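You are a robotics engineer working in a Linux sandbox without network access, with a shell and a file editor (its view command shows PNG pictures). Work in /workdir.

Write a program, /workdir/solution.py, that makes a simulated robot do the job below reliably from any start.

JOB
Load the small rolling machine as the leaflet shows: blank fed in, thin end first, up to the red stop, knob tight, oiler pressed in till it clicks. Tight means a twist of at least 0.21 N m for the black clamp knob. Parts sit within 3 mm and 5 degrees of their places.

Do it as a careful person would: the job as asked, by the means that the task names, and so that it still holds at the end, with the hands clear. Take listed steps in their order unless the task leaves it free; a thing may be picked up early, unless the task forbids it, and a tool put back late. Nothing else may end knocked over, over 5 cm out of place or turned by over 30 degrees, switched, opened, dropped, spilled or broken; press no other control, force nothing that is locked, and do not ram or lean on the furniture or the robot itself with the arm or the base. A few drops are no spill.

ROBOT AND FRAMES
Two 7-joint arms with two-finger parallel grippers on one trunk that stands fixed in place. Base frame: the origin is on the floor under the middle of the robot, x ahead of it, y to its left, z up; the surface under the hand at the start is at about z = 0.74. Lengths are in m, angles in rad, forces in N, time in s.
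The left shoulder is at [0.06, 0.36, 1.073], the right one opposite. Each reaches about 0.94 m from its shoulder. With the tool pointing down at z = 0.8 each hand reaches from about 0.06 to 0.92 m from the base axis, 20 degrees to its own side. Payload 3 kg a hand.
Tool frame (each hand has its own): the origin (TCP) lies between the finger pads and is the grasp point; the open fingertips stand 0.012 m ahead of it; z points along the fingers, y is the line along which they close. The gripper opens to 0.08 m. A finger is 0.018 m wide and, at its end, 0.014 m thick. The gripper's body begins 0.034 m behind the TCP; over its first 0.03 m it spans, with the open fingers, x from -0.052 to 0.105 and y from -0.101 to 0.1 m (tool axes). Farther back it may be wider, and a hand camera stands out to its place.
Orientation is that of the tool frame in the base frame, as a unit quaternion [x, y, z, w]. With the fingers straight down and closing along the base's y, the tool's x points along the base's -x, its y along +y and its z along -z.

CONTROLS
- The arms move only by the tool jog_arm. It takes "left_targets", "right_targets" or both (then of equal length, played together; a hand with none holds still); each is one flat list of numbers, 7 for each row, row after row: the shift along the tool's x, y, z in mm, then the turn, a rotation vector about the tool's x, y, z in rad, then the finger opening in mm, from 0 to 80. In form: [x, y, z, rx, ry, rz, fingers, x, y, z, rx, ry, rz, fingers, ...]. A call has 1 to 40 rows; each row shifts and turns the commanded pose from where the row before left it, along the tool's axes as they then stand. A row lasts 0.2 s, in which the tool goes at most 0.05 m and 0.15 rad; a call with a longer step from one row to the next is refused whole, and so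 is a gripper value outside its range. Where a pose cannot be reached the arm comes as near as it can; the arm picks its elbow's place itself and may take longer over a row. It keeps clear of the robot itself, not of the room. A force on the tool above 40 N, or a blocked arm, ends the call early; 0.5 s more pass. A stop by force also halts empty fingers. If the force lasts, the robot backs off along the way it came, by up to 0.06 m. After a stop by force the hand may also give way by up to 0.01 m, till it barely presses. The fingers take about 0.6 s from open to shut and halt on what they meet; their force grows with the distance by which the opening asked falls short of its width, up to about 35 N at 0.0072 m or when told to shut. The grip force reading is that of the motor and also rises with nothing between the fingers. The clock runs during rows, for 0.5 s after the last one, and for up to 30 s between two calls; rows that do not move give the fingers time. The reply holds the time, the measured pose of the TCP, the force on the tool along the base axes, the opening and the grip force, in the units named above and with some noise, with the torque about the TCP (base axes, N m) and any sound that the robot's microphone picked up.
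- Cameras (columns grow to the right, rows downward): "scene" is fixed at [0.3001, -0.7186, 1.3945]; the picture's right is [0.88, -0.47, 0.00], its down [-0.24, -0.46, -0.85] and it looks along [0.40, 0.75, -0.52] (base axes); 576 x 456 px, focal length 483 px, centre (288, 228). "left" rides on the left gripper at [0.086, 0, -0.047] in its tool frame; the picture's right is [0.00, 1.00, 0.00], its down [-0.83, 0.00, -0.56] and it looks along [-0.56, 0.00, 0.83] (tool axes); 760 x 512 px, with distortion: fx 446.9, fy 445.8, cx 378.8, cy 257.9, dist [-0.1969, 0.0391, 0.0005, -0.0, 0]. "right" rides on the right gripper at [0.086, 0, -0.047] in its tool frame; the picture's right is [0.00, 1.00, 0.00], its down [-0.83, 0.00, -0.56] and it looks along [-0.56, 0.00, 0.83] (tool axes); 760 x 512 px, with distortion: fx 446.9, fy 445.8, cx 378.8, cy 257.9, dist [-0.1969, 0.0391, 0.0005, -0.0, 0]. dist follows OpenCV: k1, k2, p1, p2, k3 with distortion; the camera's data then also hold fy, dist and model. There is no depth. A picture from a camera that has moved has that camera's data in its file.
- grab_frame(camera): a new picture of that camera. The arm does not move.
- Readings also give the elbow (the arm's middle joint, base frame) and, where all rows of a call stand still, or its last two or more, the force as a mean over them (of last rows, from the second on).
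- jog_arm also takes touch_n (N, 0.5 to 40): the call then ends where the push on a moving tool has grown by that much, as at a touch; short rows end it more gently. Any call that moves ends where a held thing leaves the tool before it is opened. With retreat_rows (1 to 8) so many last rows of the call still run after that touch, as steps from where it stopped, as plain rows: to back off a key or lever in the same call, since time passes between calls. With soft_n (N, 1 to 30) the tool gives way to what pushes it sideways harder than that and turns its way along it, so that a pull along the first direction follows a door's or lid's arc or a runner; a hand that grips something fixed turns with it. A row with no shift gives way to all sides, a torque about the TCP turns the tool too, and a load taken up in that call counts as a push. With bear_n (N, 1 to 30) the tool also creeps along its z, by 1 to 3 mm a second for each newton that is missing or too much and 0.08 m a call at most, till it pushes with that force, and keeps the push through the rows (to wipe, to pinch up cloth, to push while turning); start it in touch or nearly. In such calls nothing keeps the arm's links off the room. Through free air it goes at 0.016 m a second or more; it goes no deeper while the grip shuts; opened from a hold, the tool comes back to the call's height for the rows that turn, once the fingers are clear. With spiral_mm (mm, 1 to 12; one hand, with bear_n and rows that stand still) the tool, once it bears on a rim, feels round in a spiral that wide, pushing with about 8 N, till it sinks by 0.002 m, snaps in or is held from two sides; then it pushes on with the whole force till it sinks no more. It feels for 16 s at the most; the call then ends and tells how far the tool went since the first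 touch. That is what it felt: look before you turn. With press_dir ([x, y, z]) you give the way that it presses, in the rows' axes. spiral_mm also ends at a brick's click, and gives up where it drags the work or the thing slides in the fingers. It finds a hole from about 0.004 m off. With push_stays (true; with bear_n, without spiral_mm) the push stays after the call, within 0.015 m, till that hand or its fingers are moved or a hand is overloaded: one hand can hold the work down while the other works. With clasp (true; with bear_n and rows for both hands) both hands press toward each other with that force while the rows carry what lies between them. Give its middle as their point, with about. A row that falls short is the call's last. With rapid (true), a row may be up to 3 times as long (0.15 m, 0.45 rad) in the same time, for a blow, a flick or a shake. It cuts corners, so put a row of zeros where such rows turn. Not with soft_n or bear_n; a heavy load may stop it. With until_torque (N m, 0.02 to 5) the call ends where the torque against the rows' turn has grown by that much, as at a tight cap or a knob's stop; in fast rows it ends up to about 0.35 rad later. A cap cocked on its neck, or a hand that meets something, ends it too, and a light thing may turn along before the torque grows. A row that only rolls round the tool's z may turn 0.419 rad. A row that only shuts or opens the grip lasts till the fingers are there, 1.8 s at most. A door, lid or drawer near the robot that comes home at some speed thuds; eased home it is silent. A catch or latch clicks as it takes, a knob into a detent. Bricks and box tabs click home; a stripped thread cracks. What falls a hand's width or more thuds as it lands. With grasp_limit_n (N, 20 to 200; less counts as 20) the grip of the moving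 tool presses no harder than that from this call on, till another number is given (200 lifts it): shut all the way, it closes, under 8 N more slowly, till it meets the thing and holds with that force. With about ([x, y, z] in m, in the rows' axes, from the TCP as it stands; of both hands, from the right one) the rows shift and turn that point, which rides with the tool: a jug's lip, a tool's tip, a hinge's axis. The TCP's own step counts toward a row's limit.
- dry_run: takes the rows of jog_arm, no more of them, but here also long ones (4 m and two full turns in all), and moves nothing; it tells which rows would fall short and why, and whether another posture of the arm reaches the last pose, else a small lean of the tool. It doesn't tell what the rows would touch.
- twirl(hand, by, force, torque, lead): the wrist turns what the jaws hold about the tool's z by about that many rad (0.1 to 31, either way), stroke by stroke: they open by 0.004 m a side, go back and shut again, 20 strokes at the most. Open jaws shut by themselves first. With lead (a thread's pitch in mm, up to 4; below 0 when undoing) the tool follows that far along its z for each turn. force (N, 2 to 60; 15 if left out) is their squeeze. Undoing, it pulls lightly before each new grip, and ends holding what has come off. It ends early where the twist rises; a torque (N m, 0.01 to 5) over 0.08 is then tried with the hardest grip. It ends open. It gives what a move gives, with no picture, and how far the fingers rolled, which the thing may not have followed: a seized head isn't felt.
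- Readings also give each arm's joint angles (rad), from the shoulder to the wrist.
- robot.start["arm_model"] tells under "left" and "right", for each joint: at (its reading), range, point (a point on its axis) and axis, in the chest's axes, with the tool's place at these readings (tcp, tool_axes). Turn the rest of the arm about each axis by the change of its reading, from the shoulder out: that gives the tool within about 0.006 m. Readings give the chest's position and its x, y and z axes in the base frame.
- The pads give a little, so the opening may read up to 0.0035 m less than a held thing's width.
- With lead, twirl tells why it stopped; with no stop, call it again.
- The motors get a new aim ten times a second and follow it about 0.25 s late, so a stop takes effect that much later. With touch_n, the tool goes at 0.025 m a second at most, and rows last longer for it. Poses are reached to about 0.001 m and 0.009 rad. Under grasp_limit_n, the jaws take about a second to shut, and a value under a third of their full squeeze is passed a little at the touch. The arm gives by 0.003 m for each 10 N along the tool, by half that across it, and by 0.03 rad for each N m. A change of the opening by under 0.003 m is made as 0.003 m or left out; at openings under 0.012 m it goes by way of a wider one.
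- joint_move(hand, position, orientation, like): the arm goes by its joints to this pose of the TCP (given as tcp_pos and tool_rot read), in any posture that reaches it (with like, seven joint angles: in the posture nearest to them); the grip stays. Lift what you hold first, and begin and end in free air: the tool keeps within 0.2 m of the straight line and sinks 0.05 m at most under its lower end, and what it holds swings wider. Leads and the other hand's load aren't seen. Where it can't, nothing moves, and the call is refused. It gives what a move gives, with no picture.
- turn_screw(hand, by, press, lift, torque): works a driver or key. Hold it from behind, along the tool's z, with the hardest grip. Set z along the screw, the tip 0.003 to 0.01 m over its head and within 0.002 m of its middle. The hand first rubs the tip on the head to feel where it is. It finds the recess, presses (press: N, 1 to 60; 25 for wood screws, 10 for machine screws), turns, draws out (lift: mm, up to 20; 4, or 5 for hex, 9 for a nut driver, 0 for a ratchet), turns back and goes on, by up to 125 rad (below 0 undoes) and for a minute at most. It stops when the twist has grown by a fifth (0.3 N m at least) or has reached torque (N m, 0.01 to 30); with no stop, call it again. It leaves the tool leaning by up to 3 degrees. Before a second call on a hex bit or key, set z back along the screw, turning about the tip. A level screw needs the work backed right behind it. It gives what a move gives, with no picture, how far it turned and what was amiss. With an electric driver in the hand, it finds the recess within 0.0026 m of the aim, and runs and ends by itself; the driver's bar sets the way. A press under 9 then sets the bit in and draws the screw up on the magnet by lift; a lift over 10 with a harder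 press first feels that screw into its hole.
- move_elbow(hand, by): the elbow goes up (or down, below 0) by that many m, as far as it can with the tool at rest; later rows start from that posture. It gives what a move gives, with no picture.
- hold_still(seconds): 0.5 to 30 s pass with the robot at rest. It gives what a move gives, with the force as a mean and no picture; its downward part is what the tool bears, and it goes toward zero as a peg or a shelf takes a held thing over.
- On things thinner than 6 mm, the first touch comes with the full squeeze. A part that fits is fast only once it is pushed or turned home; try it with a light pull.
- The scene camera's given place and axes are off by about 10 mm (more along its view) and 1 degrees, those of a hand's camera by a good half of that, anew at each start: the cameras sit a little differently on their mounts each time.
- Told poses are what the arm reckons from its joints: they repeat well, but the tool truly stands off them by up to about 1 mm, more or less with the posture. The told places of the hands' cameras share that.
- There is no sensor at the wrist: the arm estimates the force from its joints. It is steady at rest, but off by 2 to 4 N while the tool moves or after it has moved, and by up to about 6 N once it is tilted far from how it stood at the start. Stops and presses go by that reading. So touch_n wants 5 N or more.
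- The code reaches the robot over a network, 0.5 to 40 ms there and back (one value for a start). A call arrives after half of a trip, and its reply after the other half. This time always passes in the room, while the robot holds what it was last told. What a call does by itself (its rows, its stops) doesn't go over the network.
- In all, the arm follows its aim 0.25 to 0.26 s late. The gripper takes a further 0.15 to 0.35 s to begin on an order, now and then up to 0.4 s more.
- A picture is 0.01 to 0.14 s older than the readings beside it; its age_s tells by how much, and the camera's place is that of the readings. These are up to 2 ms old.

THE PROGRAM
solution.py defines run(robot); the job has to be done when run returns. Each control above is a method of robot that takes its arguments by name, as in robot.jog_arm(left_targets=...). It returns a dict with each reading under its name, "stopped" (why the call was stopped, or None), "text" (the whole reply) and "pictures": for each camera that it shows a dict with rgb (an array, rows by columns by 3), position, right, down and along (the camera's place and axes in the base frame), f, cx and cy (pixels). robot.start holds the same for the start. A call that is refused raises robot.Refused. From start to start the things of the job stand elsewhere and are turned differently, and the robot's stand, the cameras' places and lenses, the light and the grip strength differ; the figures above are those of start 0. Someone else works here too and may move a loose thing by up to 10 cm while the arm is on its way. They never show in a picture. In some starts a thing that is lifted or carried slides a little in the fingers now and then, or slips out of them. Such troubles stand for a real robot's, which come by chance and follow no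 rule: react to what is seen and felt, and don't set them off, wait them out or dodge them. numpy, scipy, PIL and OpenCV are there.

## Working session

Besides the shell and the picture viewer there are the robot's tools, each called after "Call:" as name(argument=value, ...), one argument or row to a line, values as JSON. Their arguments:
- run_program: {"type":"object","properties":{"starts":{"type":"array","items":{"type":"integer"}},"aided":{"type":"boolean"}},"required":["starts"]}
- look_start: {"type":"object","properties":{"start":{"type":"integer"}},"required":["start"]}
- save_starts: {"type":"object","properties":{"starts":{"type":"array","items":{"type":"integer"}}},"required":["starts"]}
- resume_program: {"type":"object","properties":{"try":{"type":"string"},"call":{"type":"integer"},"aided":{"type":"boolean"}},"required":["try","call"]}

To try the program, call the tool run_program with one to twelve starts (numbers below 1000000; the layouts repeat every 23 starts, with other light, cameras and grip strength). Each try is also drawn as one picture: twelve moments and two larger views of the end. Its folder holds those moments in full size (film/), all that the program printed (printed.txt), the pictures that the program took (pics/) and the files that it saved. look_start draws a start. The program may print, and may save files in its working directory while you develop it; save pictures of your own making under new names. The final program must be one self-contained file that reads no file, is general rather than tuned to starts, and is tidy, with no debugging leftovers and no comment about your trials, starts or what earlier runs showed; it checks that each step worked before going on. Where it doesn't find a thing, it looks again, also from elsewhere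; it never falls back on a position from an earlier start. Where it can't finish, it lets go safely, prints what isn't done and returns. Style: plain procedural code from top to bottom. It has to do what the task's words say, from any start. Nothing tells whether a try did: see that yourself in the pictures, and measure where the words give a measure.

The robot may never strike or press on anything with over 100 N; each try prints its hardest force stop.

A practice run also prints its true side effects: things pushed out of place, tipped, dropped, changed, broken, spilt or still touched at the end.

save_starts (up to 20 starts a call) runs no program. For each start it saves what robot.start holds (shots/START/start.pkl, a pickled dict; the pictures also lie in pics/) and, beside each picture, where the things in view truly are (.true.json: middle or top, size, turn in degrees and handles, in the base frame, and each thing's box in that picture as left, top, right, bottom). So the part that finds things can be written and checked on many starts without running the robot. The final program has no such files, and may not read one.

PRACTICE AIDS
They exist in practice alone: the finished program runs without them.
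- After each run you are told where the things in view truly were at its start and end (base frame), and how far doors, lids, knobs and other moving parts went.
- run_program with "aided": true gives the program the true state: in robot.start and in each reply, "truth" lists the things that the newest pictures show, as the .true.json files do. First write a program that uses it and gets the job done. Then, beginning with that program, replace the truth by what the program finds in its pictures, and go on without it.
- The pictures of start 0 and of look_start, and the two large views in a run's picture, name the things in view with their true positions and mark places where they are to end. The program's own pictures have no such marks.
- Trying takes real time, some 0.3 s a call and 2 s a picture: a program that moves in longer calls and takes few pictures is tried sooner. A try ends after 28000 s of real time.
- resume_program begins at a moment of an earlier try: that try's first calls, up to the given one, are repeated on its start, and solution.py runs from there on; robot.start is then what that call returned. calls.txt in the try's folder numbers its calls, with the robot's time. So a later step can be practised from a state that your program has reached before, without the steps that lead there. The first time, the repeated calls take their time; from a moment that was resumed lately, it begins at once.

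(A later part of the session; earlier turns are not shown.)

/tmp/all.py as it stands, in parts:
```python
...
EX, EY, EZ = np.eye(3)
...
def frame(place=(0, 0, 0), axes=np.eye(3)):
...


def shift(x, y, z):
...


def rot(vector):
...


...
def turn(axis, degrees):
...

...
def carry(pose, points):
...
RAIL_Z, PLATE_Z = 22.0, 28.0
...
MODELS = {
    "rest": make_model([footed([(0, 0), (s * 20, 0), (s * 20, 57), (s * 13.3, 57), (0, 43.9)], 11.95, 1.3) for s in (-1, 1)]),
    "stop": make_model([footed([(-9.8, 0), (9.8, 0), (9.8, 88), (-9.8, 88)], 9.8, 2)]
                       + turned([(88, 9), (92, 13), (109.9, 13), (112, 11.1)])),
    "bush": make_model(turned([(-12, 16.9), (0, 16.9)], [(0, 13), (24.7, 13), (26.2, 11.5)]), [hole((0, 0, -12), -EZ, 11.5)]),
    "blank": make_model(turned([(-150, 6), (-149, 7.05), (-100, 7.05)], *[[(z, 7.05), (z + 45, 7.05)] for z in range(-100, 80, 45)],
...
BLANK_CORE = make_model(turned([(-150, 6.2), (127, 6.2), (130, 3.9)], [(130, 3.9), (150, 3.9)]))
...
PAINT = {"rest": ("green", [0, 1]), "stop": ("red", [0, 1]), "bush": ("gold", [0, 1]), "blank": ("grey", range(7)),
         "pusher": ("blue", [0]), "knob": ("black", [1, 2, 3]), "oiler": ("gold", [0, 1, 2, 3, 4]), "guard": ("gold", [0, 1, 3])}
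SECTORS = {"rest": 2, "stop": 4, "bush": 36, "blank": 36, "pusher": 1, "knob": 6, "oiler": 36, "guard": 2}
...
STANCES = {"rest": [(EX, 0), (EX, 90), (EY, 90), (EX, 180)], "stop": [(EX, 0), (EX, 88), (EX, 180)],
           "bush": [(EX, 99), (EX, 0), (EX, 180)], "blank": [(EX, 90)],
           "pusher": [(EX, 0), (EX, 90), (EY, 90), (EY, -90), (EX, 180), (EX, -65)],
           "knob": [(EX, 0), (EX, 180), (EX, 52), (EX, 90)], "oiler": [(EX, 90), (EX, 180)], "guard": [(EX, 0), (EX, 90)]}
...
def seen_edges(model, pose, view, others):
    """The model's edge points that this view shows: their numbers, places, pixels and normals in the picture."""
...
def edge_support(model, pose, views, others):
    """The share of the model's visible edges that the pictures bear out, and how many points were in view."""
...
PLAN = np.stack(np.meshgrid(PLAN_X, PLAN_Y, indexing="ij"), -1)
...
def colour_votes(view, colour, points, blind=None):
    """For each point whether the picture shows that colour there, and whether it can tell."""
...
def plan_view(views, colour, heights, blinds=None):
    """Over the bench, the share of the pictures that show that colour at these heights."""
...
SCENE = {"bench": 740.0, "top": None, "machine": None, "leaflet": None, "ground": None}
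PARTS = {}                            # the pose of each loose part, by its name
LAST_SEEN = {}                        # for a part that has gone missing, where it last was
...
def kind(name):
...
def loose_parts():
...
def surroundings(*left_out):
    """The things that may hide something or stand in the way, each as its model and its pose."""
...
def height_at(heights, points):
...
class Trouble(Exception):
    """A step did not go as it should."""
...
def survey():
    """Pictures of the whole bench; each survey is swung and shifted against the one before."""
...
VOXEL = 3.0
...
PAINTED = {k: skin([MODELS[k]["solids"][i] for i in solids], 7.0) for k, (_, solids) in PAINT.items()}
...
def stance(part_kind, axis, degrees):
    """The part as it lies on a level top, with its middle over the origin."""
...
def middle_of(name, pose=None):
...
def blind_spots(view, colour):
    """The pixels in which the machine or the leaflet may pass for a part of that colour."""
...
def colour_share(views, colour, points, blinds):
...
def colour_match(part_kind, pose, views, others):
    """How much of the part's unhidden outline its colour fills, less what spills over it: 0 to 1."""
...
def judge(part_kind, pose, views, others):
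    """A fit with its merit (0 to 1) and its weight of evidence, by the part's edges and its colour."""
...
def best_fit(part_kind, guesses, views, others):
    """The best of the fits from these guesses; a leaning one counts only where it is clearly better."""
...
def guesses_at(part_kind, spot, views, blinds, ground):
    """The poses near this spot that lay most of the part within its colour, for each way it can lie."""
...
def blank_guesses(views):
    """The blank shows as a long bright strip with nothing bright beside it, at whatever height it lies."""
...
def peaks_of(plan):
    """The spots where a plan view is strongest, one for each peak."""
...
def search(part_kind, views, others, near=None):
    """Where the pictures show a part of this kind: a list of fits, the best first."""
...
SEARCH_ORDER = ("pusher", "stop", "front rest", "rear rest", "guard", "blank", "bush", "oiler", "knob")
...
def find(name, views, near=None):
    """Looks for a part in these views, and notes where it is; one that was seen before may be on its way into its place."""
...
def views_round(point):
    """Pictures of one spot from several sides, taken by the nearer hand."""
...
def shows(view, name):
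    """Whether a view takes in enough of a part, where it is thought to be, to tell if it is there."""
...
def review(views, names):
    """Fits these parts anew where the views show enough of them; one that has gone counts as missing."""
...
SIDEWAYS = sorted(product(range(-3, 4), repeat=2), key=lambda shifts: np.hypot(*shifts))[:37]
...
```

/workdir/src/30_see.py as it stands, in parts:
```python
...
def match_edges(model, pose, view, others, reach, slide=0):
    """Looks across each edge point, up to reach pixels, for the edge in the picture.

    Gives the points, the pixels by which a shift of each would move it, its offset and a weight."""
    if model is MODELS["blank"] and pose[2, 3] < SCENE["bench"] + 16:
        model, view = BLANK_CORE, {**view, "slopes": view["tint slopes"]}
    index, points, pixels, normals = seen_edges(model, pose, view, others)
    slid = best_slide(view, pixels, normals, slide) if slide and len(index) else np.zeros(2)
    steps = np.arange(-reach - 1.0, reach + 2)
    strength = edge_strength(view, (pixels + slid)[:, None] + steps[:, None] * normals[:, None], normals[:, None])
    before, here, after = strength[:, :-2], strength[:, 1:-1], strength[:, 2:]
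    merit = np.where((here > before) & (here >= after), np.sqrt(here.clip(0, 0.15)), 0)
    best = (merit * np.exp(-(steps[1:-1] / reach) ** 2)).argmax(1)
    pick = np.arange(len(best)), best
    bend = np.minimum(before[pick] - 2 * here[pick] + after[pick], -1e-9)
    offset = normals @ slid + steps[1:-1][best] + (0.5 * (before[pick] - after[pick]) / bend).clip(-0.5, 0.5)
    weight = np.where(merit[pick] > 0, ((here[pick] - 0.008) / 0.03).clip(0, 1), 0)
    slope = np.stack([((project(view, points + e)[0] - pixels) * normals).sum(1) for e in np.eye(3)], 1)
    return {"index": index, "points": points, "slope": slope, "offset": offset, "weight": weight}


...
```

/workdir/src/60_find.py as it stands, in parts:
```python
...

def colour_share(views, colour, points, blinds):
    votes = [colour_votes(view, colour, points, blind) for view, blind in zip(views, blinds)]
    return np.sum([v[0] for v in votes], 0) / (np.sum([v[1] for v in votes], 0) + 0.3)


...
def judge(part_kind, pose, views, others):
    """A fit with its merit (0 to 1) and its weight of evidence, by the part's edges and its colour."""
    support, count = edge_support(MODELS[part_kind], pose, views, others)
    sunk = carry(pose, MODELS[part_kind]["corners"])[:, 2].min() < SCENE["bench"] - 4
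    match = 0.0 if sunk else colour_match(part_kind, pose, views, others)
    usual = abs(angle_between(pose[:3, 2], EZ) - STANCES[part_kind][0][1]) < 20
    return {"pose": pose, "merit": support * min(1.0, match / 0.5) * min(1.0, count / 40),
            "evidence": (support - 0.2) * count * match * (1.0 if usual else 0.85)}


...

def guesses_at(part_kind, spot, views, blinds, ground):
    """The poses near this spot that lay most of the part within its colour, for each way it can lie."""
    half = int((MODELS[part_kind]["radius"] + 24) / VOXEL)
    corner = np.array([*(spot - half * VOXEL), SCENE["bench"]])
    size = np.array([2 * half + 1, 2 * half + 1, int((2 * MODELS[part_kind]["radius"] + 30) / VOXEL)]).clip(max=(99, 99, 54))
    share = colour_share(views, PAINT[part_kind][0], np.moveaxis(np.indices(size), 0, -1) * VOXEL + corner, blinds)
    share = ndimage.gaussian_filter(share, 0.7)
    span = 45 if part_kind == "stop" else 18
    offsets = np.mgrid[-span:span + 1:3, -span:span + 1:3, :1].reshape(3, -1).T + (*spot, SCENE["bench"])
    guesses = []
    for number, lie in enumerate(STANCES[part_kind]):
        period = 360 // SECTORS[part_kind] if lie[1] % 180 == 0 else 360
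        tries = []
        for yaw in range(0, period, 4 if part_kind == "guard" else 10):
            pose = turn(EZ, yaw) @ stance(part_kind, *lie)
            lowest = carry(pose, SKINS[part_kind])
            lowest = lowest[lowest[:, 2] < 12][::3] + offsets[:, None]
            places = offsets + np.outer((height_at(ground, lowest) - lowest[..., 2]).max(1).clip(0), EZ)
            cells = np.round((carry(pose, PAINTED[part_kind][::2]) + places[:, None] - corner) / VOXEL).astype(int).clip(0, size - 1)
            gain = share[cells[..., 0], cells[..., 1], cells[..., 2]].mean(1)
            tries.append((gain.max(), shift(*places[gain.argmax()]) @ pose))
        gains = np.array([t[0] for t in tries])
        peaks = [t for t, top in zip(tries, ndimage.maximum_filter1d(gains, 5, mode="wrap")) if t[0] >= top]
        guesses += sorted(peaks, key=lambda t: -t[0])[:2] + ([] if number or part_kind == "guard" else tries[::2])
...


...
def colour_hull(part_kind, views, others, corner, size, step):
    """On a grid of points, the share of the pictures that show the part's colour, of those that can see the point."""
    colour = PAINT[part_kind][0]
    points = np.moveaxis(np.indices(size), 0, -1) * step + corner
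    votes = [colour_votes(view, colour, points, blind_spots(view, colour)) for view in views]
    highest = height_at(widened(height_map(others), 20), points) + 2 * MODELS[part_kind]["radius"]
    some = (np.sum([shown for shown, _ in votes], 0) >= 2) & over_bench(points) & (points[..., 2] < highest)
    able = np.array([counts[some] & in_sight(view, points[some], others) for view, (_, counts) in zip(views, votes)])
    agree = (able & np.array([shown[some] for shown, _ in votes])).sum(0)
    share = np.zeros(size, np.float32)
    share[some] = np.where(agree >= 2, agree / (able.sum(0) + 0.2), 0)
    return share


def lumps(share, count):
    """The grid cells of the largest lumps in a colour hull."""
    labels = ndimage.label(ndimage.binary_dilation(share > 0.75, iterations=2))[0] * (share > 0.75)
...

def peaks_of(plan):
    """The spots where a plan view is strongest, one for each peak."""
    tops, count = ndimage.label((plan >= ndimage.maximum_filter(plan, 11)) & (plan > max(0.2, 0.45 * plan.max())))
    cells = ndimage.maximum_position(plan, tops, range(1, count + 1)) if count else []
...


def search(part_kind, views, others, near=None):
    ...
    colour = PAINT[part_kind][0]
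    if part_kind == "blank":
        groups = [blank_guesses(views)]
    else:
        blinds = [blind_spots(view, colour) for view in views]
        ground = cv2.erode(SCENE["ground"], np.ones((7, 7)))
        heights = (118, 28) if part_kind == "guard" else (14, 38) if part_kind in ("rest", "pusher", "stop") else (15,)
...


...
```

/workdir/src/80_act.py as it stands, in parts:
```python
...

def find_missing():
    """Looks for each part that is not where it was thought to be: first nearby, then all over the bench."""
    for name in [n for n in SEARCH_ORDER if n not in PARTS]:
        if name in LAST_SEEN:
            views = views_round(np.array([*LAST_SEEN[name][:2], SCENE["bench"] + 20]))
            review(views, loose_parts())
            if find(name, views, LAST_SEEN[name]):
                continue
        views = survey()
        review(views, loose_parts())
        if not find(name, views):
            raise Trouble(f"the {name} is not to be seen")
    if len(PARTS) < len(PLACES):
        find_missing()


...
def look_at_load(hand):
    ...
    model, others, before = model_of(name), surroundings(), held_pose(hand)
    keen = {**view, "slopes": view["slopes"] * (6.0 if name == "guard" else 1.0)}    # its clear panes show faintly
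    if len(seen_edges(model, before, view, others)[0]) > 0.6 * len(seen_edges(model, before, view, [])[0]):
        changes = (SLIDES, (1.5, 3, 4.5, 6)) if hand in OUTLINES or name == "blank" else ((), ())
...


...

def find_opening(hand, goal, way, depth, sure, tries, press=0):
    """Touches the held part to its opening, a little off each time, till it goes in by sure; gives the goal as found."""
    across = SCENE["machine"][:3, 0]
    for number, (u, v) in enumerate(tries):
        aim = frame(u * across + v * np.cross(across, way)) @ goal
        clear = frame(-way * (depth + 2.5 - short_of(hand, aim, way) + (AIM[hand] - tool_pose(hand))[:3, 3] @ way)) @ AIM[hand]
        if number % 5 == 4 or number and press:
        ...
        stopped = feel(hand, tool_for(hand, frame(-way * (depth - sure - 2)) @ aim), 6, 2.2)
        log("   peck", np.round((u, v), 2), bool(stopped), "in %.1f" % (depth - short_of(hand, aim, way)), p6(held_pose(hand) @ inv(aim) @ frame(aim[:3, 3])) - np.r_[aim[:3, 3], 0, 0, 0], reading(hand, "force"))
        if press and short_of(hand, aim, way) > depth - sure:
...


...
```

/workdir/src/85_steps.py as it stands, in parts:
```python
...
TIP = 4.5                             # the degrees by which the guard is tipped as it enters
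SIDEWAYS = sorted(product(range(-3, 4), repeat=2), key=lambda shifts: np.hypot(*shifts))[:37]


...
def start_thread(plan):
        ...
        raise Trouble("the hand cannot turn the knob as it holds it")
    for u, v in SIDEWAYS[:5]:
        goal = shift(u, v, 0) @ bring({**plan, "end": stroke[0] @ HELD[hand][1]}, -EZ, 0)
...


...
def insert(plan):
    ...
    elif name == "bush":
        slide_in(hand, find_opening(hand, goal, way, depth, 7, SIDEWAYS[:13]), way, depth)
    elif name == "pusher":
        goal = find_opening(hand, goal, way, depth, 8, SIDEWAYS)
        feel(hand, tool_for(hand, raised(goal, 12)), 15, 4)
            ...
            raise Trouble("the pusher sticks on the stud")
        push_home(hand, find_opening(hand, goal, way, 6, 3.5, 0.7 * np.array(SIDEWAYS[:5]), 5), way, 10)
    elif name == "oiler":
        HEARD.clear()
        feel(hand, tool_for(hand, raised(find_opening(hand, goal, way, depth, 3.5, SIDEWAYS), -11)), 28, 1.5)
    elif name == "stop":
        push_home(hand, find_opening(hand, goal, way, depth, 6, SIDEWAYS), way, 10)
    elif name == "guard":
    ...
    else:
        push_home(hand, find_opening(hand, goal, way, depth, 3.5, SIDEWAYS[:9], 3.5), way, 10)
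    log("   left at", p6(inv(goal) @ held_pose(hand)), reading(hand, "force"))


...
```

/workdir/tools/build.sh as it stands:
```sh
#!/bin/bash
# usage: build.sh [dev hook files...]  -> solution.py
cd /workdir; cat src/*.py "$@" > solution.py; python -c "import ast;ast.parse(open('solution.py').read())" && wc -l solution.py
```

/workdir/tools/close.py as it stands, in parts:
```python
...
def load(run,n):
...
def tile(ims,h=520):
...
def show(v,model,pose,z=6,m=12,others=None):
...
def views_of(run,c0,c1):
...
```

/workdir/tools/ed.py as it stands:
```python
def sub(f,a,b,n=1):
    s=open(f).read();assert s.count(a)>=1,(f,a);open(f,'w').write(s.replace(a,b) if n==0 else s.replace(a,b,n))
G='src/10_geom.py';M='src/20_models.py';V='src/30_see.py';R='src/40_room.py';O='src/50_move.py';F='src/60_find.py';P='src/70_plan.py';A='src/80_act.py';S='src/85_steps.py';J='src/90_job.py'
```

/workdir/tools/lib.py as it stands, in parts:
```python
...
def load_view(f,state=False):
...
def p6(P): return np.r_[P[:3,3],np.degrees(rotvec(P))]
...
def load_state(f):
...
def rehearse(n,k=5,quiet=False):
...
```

View /tmp/o.png

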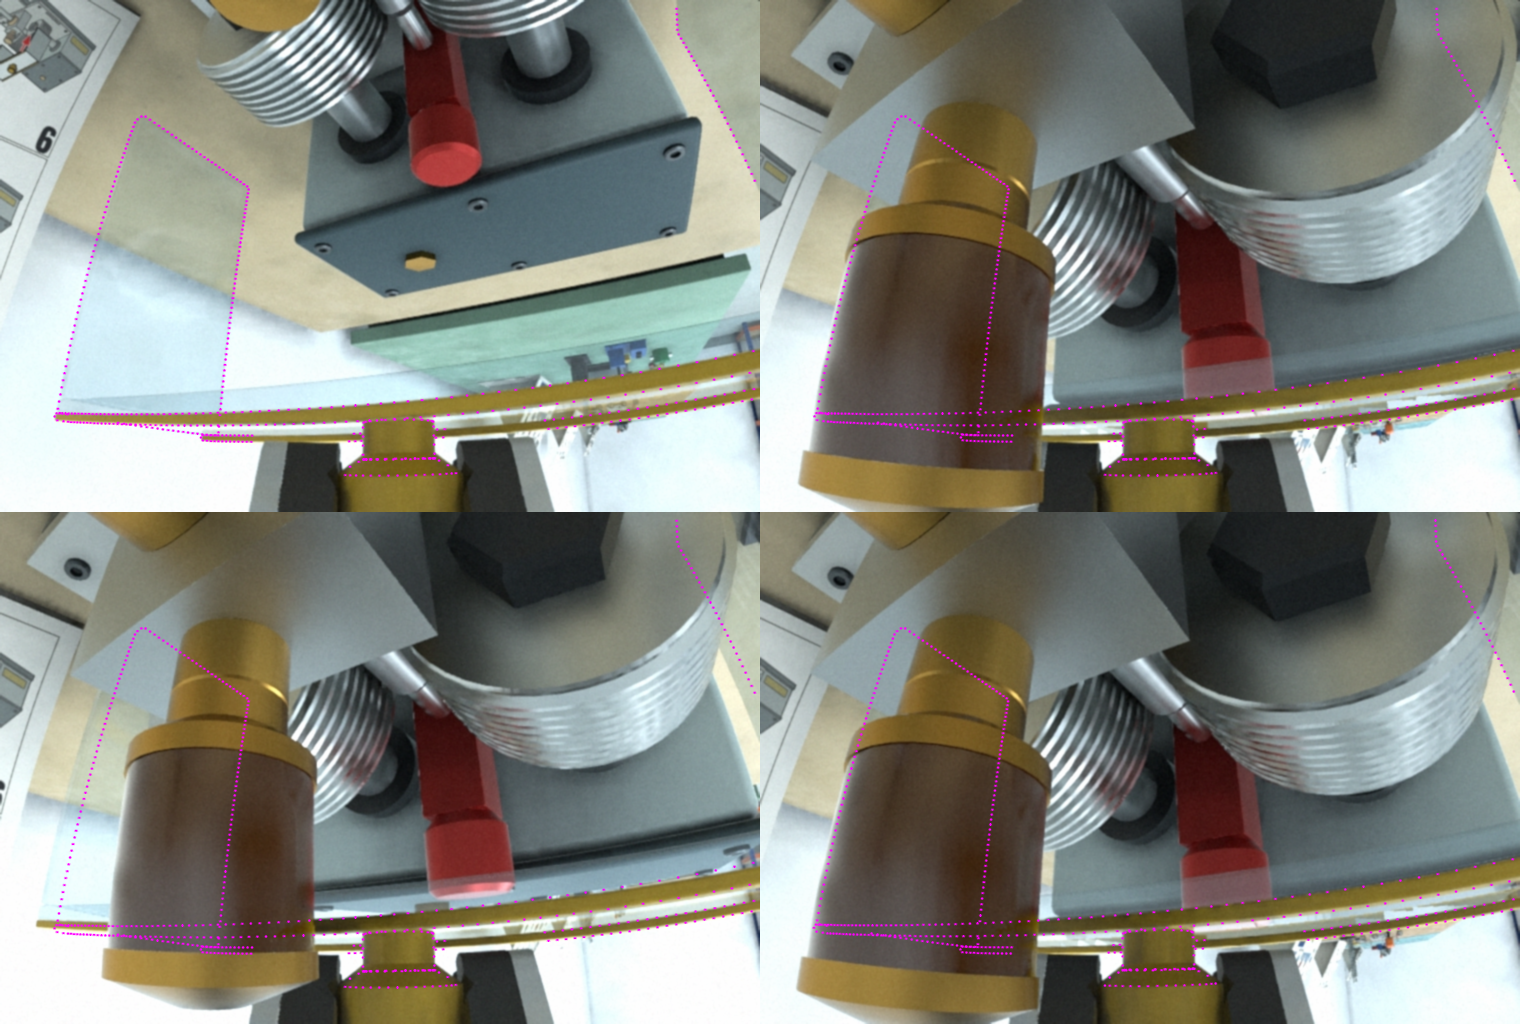

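```bash
cd /workdir && cat > /tmp/e1.py <<'E'
exec(open('tools/ed.py').read())
sub(A,'''> 0.6 * len(seen_edges(model, before, view, [])[0]):''','''> min(0.6 * len(seen_edges(model, before, view, [])[0]), 150):''')
sub(A,'''    for number, (u, v) in enumerate(tries):
        aim = frame(u * across + v * np.cross(across, way)) @ goal
''','''    for number, (u, v, twist) in enumerate(tries):
        aim = frame(u * across + v * np.cross(across, way)) @ goal @ turn(EZ, twist)
''')
sub(A,'np.round((u, v), 2)','np.round((u, v, twist), 2)')
sub(A,'''def find_opening(''','''def offsets(count, step=1.0, twists=(0,)):
    """Small changes to try one after another, the least first: each is two shifts across an opening, and a twist."""
    changes = [(step * u, step * v, twist) for u, v, twist in product(range(-3, 4), range(-3, 4), twists)]
    return sorted(changes, key=lambda change: np.hypot(*change[:2]) + abs(change[2]) / 4)[:count]


def find_opening(''')
sub(S,'''SIDEWAYS = sorted(product(range(-3, 4), repeat=2), key=lambda shifts: np.hypot(*shifts))[:37]
''','')
sub(S,'for u, v in SIDEWAYS[:5]:','for u, v, _ in offsets(5):')
sub(S,'7, SIDEWAYS[:13])','7, offsets(13))')
sub(S,'depth, 8, SIDEWAYS)','depth, 8, offsets(37))')
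sub(S,'0.7 * np.array(SIDEWAYS[:5])','offsets(5, 0.7)')
sub(S,'3.5, SIDEWAYS), -11','3.5, offsets(37)), -11')
sub(S,'depth, 6, SIDEWAYS)','depth, 6, offsets(39, 1.0, (0, 4.5, -4.5)))')
sub(S,'SIDEWAYS[:9]','offsets(9)')
sub(F,'''    for number, lie in enumerate(STANCES[part_kind]):
        period = 360 // SECTORS[part_kind] if lie[1] % 180 == 0 else 360
        tries = []
        for yaw in range(0, period, 4 if part_kind == "guard" else 10):
            pose = turn(EZ, yaw) @ stance(part_kind, *lie)
''','''    for number, lie in enumerate(STANCES[part_kind]):
        period = 360 // SECTORS[part_kind] if lie[1] % 180 == 0 else 360
        lying, tries = stance(part_kind, *lie), []
        if part_kind == "guard":      # only its top has a colour
            lying = frame(carry(lying, PAINTED["guard"]).mean(0) * (-1, -1, 0)) @ lying
        for yaw in range(0, period, 4 if part_kind == "guard" else 10):
            pose = turn(EZ, yaw) @ lying
''')
sub(F,'''def peaks_of(plan):
    """The spots where a plan view is strongest, one for each peak."""
    tops, count''','''def colour_spots(part_kind, views, near=None):
    """The spots of the bench over which the pictures show the part's colour best, one for each peak."""
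    colour = PAINT[part_kind][0]
    blinds = [blind_spots(view, colour) for view in views]
    heights = (118, 28) if part_kind == "guard" else (14, 38) if part_kind in ("rest", "pusher", "stop") else (15,)
    floor = height_at(cv2.erode(SCENE["ground"], np.ones((7, 7))), PLAN).clip(max=SCENE["bench"] + PLATE_Z * (part_kind != "guard"))
    plan = ndimage.gaussian_filter(np.max([plan_view(views, colour, floor + z, blinds) for z in heights], 0), 2.0)
    plan *= ndimage.binary_dilation(SCENE["top"], iterations=12 if part_kind == "guard" else 6)
    if near is not None:
        plan[np.linalg.norm(PLAN - near[:2], axis=-1) > 120 + MODELS[part_kind]["radius"].clip(40)] = 0
    tops, count''')
sub(F,'''    colour = PAINT[part_kind][0]
    if part_kind == "blank":
        groups = [blank_guesses(views)]
    else:
        blinds = [blind_spots(view, colour) for view in views]
        ground = cv2.erode(SCENE["ground"], np.ones((7, 7)))
        heights = (118, 28) if part_kind == "guard" else (14, 38) if part_kind in ("rest", "pusher", "stop") else (15,)
        floor = height_at(ground, PLAN).clip(max=SCENE["bench"] + (0 if part_kind == "guard" else PLATE_Z))
        plan = ndimage.gaussian_filter(np.max([plan_view(views, colour, floor + z, blinds) for z in heights], 0), 2.0)
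        plan *= ndimage.binary_dilation(SCENE["top"], iterations=6)
        if near is not None:
            plan[np.linalg.norm(PLAN - near[:2], axis=-1) > 160] = 0
        groups = [guesses_at(part_kind, spot, views, blinds, ground) for spot in peaks_of(plan)]
''','''    if part_kind == "blank":
        groups = [blank_guesses(views)]
    else:
        groups = [guesses_at(part_kind, spot, views) for spot in colour_spots(part_kind, views, near)]
''')
sub(F,'''def guesses_at(part_kind, spot, views, blinds, ground):
    """The poses near this spot that lay most of the part within its colour, for each way it can lie."""
''','''def guesses_at(part_kind, spot, views):
    """The poses near this spot that lay most of the part within its colour, for each way it can lie."""
    ground = cv2.erode(SCENE["ground"], np.ones((7, 7)))
''')
sub(F,'''np.moveaxis(np.indices(size), 0, -1) * VOXEL + corner, blinds)''','''np.moveaxis(np.indices(size), 0, -1) * VOXEL + corner)''')
sub(F,'''def colour_share(views, colour, points, blinds):
    votes = [colour_votes(view, colour, points, blind) for view, blind in zip(views, blinds)]''','''def colour_share(views, colour, points):
    votes = [colour_votes(view, colour, points, blind_spots(view, colour)) for view in views]''')
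sub(A,'''def find_missing():
    """Looks for each part that is not where it was thought to be: first nearby, then all over the bench."""
    for name in [n for n in SEARCH_ORDER if n not in PARTS]:
        if name in LAST_SEEN:
            views = views_round(np.array([*LAST_SEEN[name][:2], SCENE["bench"] + 20]))
            review(views, loose_parts())
            if find(name, views, LAST_SEEN[name]):
                continue
        views = survey()
        review(views, loose_parts())
        if not find(name, views):
            raise Trouble(f"the {name} is not to be seen")
''','''def find_near(name, spot):
    views = views_round(np.array([*spot[:2], SCENE["bench"] + 20]))
    review(views, loose_parts())
    return find(name, views, spot)


def clues(name, views):
    """The spots that show the part's colour, and where no other part of that colour is known to be."""
    alike = [middle_of(other)[:2] for other in PARTS if PAINT[kind(other)][0] == PAINT[kind(name)][0]]
    spots = [] if name == "blank" else colour_spots(kind(name), views)
    return [spot for spot in spots if all(np.linalg.norm(spot - middle) > 25 for middle in alike)][:3]


def find_missing():
    """Looks for each missing part: where it was, then all over the bench, then closely wherever its colour shows."""
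    for name in [n for n in SEARCH_ORDER if n not in PARTS]:
        if name in LAST_SEEN and find_near(name, LAST_SEEN[name]):
            continue
        views = survey()
        review(views, loose_parts())
        if not find(name, views) and not any(find_near(name, spot) for spot in clues(name, views)):
            raise Trouble(f"the {name} is not to be seen")
''')
E
python /tmp/e1.py && grep -n "SIDEWAYS\|peaks_of" src/*.py; cat > /tmp/g2.py <<'E'
exec(open('/workdir/tools/close.py').read())
print(offsets(39,1.0,(0,4.5,-4.5))[:16],offsets(13))
d=pickle.load(open('runs/063_start115/s474.pkl','rb'))
for c0,c1,near in ((475,483,d['LAST_SEEN']['guard']),(484,504,None),(514,534,None),(544,564,None)):
    ns=views_of('063_start115',c0,c1)
    vs=[load_view(f'runs/063_start115/v{n:03d}.pkl',True) for n in ns]
    t=time.time()
    for f in search('guard',vs,surroundings(),near): print(f['merit'],f['evidence'],p6(f['pose']),middle_of('guard',f['pose']))
    print(time.time()-t,clues('guard',vs))
    if near is not None: P=search('guard',vs,surroundings(),near)[0]['pose']
load_state('runs/063_start115/s474.pkl');PARTS['guard']=P
print(rehearse('guard'))
E
python /tmp/g2.py
```

```text
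[(0.0, 0.0, 0), (-1.0, 0.0, 0), (0.0, -1.0, 0), (0.0, 1.0, 0), (1.0, 0.0, 0), (0.0, 0.0, 4.5), (0.0, 0.0, -4.5), (-1.0, -1.0, 0), (-1.0, 1.0, 0), (1.0, -1.0, 0), (1.0, 1.0, 0), (-2.0, 0.0, 0), (0.0, -2.0, 0), (0.0, 2.0, 0), (2.0, 0.0, 0), (-1.0, 0.0, 4.5)] [(0.0, 0.0, 0), (-1.0, 0.0, 0), (0.0, -1.0, 0), (0.0, 1.0, 0), (1.0, 0.0, 0), (-1.0, -1.0, 0), (-1.0, 1.0, 0), (1.0, -1.0, 0), (1.0, 1.0, 0), (-2.0, 0.0, 0), (0.0, -2.0, 0), (0.0, 2.0, 0), (2.0, 0.0, 0)]
0.3614623240073932 232.05162861679523 [ 621.77 -213.96  768.93   74.93  -59.65  -59.66] [ 560.37 -228.07  768.92]
0.0 -0.0 [ 421.09 -294.48  785.11   84.96   44.86   94.89] [ 483.44 -297.38  793.65]
13.927586555480957 [array([1088.,  380.]), array([1040.,  344.]), array([832., 176.])]
0.3473722243917283 165.70006344540968 [ 621.3  -214.08  768.22   74.9   -59.72  -59.71] [ 559.88 -228.11  768.2 ]
9.592051982879639 [array([ 508., -244.]), array([840., 312.]), array([532., -36.])]
0.3060835281281445 179.61258315171813 [ 621.75 -214.83  767.5    74.9   -59.75  -59.74] [ 560.33 -228.82  767.48]
7.552255630493164 [array([ 508., -240.]), array([840., 312.]), array([700., 304.])]
0.3228639321722806 160.0263776435193 [ 621.37 -213.79  768.03   74.97  -59.61  -59.6 ] [ 559.99 -227.98  768.01]
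7.762044906616211 [array([ 508., -240.]), array([1056.,  544.])]
 set_down(guard r 32.6 lean 0>0 tilt 90) 11s set_down(guard l 18.7 lean 30>60 tilt 0) 3s put_in(guard l 4.6 lean 0>0 tilt 0) 1s
```

```bash
cd /workdir && cat > /tmp/g4.py <<'E'
exec(open('/workdir/tools/close.py').read())
P=frame((621.5,-214,768),rot(np.radians([74.93,-59.65,-59.66])))
m=MODELS['guard']
for c0,c1 in ((475,483),(484,504),(514,534),(544,564)):
    ns=views_of('063_start115',c0,c1)
    vs=[load_view(f'runs/063_start115/v{n:03d}.pkl',True) for n in ns]
    f=best_fit('guard',[P],vs,surroundings())
    print(f['merit'],edge_support(m,f['pose'],vs,surroundings()),colour_match('guard',f['pose'],vs,surroundings()))
    for k in (3,6):
        kv=[{**v,'slopes':v['slopes']*k} for v in vs]
        g=best_fit('guard',[P],kv,surroundings())
        print('   keen',k,g['merit'],edge_support(m,g['pose'],kv,surroundings()),[round(edge_support(m,shift(x,y,0)@g['pose'],kv,surroundings())[0],2) for x,y in ((8,0),(30,20),(0,-40),(60,-150))])
    if c0==475:
        ims=[show(v,m,f['pose'],3) for v in vs];print([round(judge('guard',f['pose'],[v],surroundings())['merit'],2) for v in vs])
        tile(ims[:1]+ims[2:3],600)
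E
python /tmp/g4.py
```

```text
0.3616102001922925 (np.float64(0.4512315813082928), 2710) 0.4006924771797293
   keen 3 0.4560459865509047 (np.float64(0.5637333802277349), 2710) [np.float64(0.09), np.float64(0.02), np.float64(0.08), np.float64(0.01)]
   keen 6 0.5028621303052323 (np.float64(0.6335920140941852), 2710) [np.float64(0.12), np.float64(0.03), np.float64(0.09), np.float64(0.01)]
[np.float64(0.36), np.float64(0.3), np.float64(0.48), np.float64(0.26)]
0.3460685651395335 (np.float64(0.4082133820766682), 2200) 0.423881945490137
   keen 3 0.43875259491977564 (np.float64(0.5283988592790707), 2201) [np.float64(0.15), np.float64(0.04), np.float64(0.07), np.float64(0.01)]
   keen 6 0.4820624671804618 (np.float64(0.5877175779894982), 2201) [np.float64(0.18), np.float64(0.06), np.float64(0.08), np.float64(0.01)]
0.30164686264986096 (np.float64(0.4376534850523775), 2529) 0.3446183715568499
   keen 3 0.37131039504368435 (np.float64(0.5420976624018693), 2527) [np.float64(0.17), np.float64(0.03), np.float64(0.05), np.float64(0.0)]
   keen 6 0.4059094867353375 (np.float64(0.5958238294819385), 2529) [np.float64(0.2), np.float64(0.04), np.float64(0.06), np.float64(0.01)]
0.3229479098014514 (np.float64(0.4167997443551921), 2241) 0.38741375705624087
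   keen 3 0.38585877422672704 (np.float64(0.508850605133729), 2239) [np.float64(0.16), np.float64(0.05), np.float64(0.04), np.float64(0.01)]
   keen 6 0.4253454485672355 (np.float64(0.5561677264829515), 2237) [np.float64(0.19), np.float64(0.06), np.float64(0.05), np.float64(0.02)]
```

View /tmp/o.png

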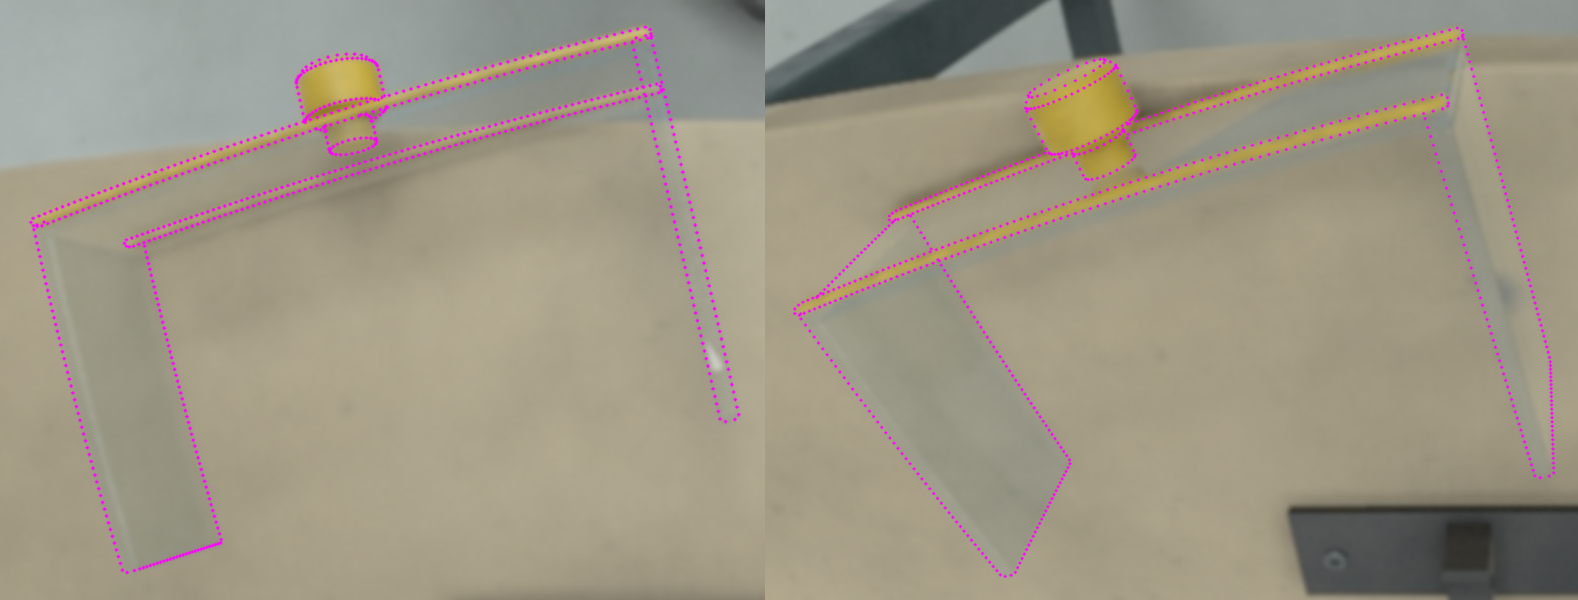

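```bash
cd /workdir && cat > /tmp/e2.py <<'E'
exec(open('tools/ed.py').read())
sub(V,'''        model, view = BLANK_CORE, {**view, "slopes": view["tint slopes"]}
''','''        model, view = BLANK_CORE, {**view, "slopes": view["tint slopes"]}
    if any(part["clear"] for part in model["solids"]):    # clear panes show faintly
        view = {**view, "slopes": 6 * view["slopes"]}
''')
sub(A,'''    keen = {**view, "slopes": view["slopes"] * (6.0 if name == "guard" else 1.0)}    # its clear panes show faintly
''','')
sub(A,'keen','view',0)
sub(F,'''min(1.0, match / 0.5)''','''min(1.0, match / (0.38 if part_kind == "guard" else 0.5))''')
E
python /tmp/e2.py; grep -n keen src/*.py; python /tmp/g2.py; cat tools/test_bearings.py
```

```text
[(0.0, 0.0, 0), (-1.0, 0.0, 0), (0.0, -1.0, 0), (0.0, 1.0, 0), (1.0, 0.0, 0), (0.0, 0.0, 4.5), (0.0, 0.0, -4.5), (-1.0, -1.0, 0), (-1.0, 1.0, 0), (1.0, -1.0, 0), (1.0, 1.0, 0), (-2.0, 0.0, 0), (0.0, -2.0, 0), (0.0, 2.0, 0), (2.0, 0.0, 0), (-1.0, 0.0, 4.5)] [(0.0, 0.0, 0), (-1.0, 0.0, 0), (0.0, -1.0, 0), (0.0, 1.0, 0), (1.0, 0.0, 0), (-1.0, -1.0, 0), (-1.0, 1.0, 0), (1.0, -1.0, 0), (1.0, 1.0, 0), (-2.0, 0.0, 0), (0.0, -2.0, 0), (0.0, 2.0, 0), (2.0, 0.0, 0)]
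0.6350845891909039 404.01945940912634 [ 621.78 -213.95  768.74   74.93  -59.64  -59.66] [ 560.39 -228.06  768.74]
0.0 -0.0 [ 420.18 -286.87  788.27   89.8    40.92   95.89] [ 482.62 -291.9   794.94]
13.248283863067627 [array([1088.,  380.]), array([1040.,  344.]), array([832., 176.])]
0.5879703938569089 297.6325359791912 [ 621.44 -214.04  768.22   74.94  -59.67  -59.66] [ 560.03 -228.14  768.2 ]
0.0 -0.0 [714.62 325.78 771.25  68.76 -70.09 -70.09] [651.63 326.99 771.26]
0.0017275845883678795 -2.0619933730041637 [785.62 153.79 868.18  88.5   19.25  19.25] [811.79  96.48 868.18]
9.5837721824646 [array([ 508., -244.]), array([840., 312.]), array([532., -36.])]
0.5404530763164896 293.4129373683434 [ 621.81 -214.49  767.97   74.92  -59.73  -59.73] [ 560.39 -228.5   767.94]
0.000906627089916034 -1.3016453937759542 [785.03 153.95 867.77  89.7    8.69   8.69] [797.12  92.13 867.77]
9.376685619354248 [array([ 508., -240.]), array([840., 312.]), array([700., 304.])]
0.5567647187961838 259.40170112884243 [ 621.45 -213.99  768.06   74.96  -59.66  -59.65] [ 560.05 -228.11  768.03]
0.005007187954181131 -3.363714711988735 [792.39 147.4  869.97  66.79 -73.03 -73.03] [729.64 153.01 869.97]
8.60353398323059 [array([ 508., -240.]), array([1056.,  544.])]
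 set_down(guard r 32.6 lean 0>0 tilt 90) 11s set_down(guard l 18.7 lean 30>60 tilt 0) 3s put_in(guard l 4.6 lean 0>0 tilt 0) 2s
exec(open('/workdir/tools/lib.py').read())
for d in sys.argv[1:]:
    s=int(d.split('start')[1]);t=time.time()
    try: views,_=bearings(d)
    except Trouble as e: print(d,'TROUBLE',e);continue
    T=true_parts(s);o=''
    for n in PLACES:
        if n not in PARTS: o+=' MISSING '+n;continue
        e,a=min((perr(kind(n),PARTS[n],B) for m,B in T.items() if kind(m)==kind(n)),key=lambda e:np.linalg.norm(e[0]))
        if np.linalg.norm(e)>2.5 or a>4: o+=' %s(%.1f|%.0f)'%(n,np.linalg.norm(e),a)
    sup=[edge_support(MACHINE,SCENE['machine'],[v for v in views if v['hand']==h],[])[0] for h in JAWS]
    print(d[5:],(SCENE['machine'][:3,3]-(*MXY[s%23],740)).round(1),np.round(sup,2),*[m[:3,3].round() for m in MOUNT.values()],o,'%.0fs'%(time.time()-t),flush=True)
```

```bash
cd /workdir && (timeout 900 python tools/test_bearings.py runs/062_start10[1-8] runs/063_start11[0-6] runs/059_start99 > /tmp/tb.txt 2>&1 &) ; cat dev/hook_r.py dev/hook_t.py; echo "063_start115 474" > dev/resume.txt; tools/build.sh dev/hook_log.py dev/hook_r.py
```

```text
def run(robot):
    run_, call, *last = open("/workdir/dev/resume.txt").read().split(None, 2)
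    restore(robot, glob_(run_, "s%03d.pkl" % int(call)), int(call))
    global mark_
    mark0 = mark_
    def mark_(what):
        mark0(what)
        if last and what == last[0].strip():
            raise KeyboardInterrupt
    try:
        load_machine()
    except KeyboardInterrupt:
        print("reached", last)


_order2 = order
_TOR = {"rng": None, "left": None, "name": None, "count": {}}
import os as _os
_P, _COUNT, _WHO = open("/workdir/dev/torture.txt").read().split(None, 2)
TRIES = 15 + int(_COUNT) * (int(_COUNT) > 2)
def order(control, **k):
    if _TOR["rng"] is None:
        _TOR["rng"] = np.random.default_rng(int(_tm.time()))
    hands = [h for h in HELD if h + "_targets" in k]
    if not HELD:
        _TOR["name"] = None
    if not hands:
        return _order2(control, **k)
    h = hands[0]; name = HELD[h][0]; rng = _TOR["rng"]
    if _TOR["name"] != name:
        _TOR["name"] = name
        ok = rng.random() < float(_P) and _TOR["count"].get(name, 0) < int(_COUNT) and (kind(name) in _WHO or "all" in _WHO)
        _TOR["left"] = int(rng.integers(5, 26)) if ok else 10 ** 6
    rows = np.reshape(k[h + "_targets"], (-1, 7)).copy()
    if _TOR["left"] >= len(rows):
        _TOR["left"] -= len(rows)
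        return _order2(control, **k)
    r0 = _TOR["left"]; _TOR["left"] = 10 ** 6
    _TOR["count"][name] = _TOR["count"].get(name, 0) + 1
    rows = np.vstack([rows[:r0 + 3], np.zeros((3, 7))])[:min(r0 + 3, 40)]
    rows[r0:, 6] = width(h) + 8
    k = dict(k); k[h + "_targets"] = rows.ravel().tolist()
    _order2(control, **k)
    r = dict(_order2("jog_arm", **{h + "_targets": [0.0] * 7}))
    r["stopped"] = "torture"; r["text"] = "left the tool"
    log("   TORTURE drop", name, p6(inv(SCENE["machine"]) @ held_pose(h))[:3])
    LINK["reply"] = r
    return r
2585 solution.py
```

Call:
resume_program(
  try="063_start115",
  call=474,
)

```text
start 115: the program ran to its end; ended at 1160 s after 149 calls; force stops 0; side effects: none; picture: runs/064_start115/film.png
truly, at the start (base frame, m): green vee rest middle [0.545, 0.207, 0.769], turned -159.0 degrees; green vee rest middle [0.64, -0.056, 0.769], turned -49.0 degrees; red depth stop middle [0.642, 0.34, 0.796], turned -84.0 degrees; bronze guide bush middle [0.678, 0.431, 0.756], turned 61.0 degrees; short steel blank middle [0.685, -0.07, 0.766], turned -90.0 degrees; blue pusher block middle [0.56, -0.096, 0.774], turned -103.0 degrees; clear die guard middle [0.786, -0.327, 0.803], turned -129.0 degrees; black clamp knob middle [0.617, -0.227, 0.752], turned -140.0 degrees; brass drip oiler middle [0.574, 0.325, 0.752], turned -116.0 degrees
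truly, at the end (base frame, m): green vee rest middle [0.785, 0.048, 0.785], turned -90.0 degrees; green vee rest middle [0.785, -0.048, 0.785], turned 90.0 degrees; red depth stop middle [0.785, 0.24, 0.812], turned 0.0 degrees; bronze guide bush middle [0.785, 0.137, 0.81], turned -90.0 degrees; short steel blank middle [0.785, 0.079, 0.81], turned -90.0 degrees; blue pusher block middle [0.796, -0.1, 0.79], turned -90.0 degrees; clear die guard middle [0.784, 0.194, 0.819], turned 90.0 degrees; black clamp knob middle [0.808, -0.108, 0.836], turned -46.0 degrees; brass drip oiler middle [0.785, 0.143, 0.864], turned -130.0 degrees
```

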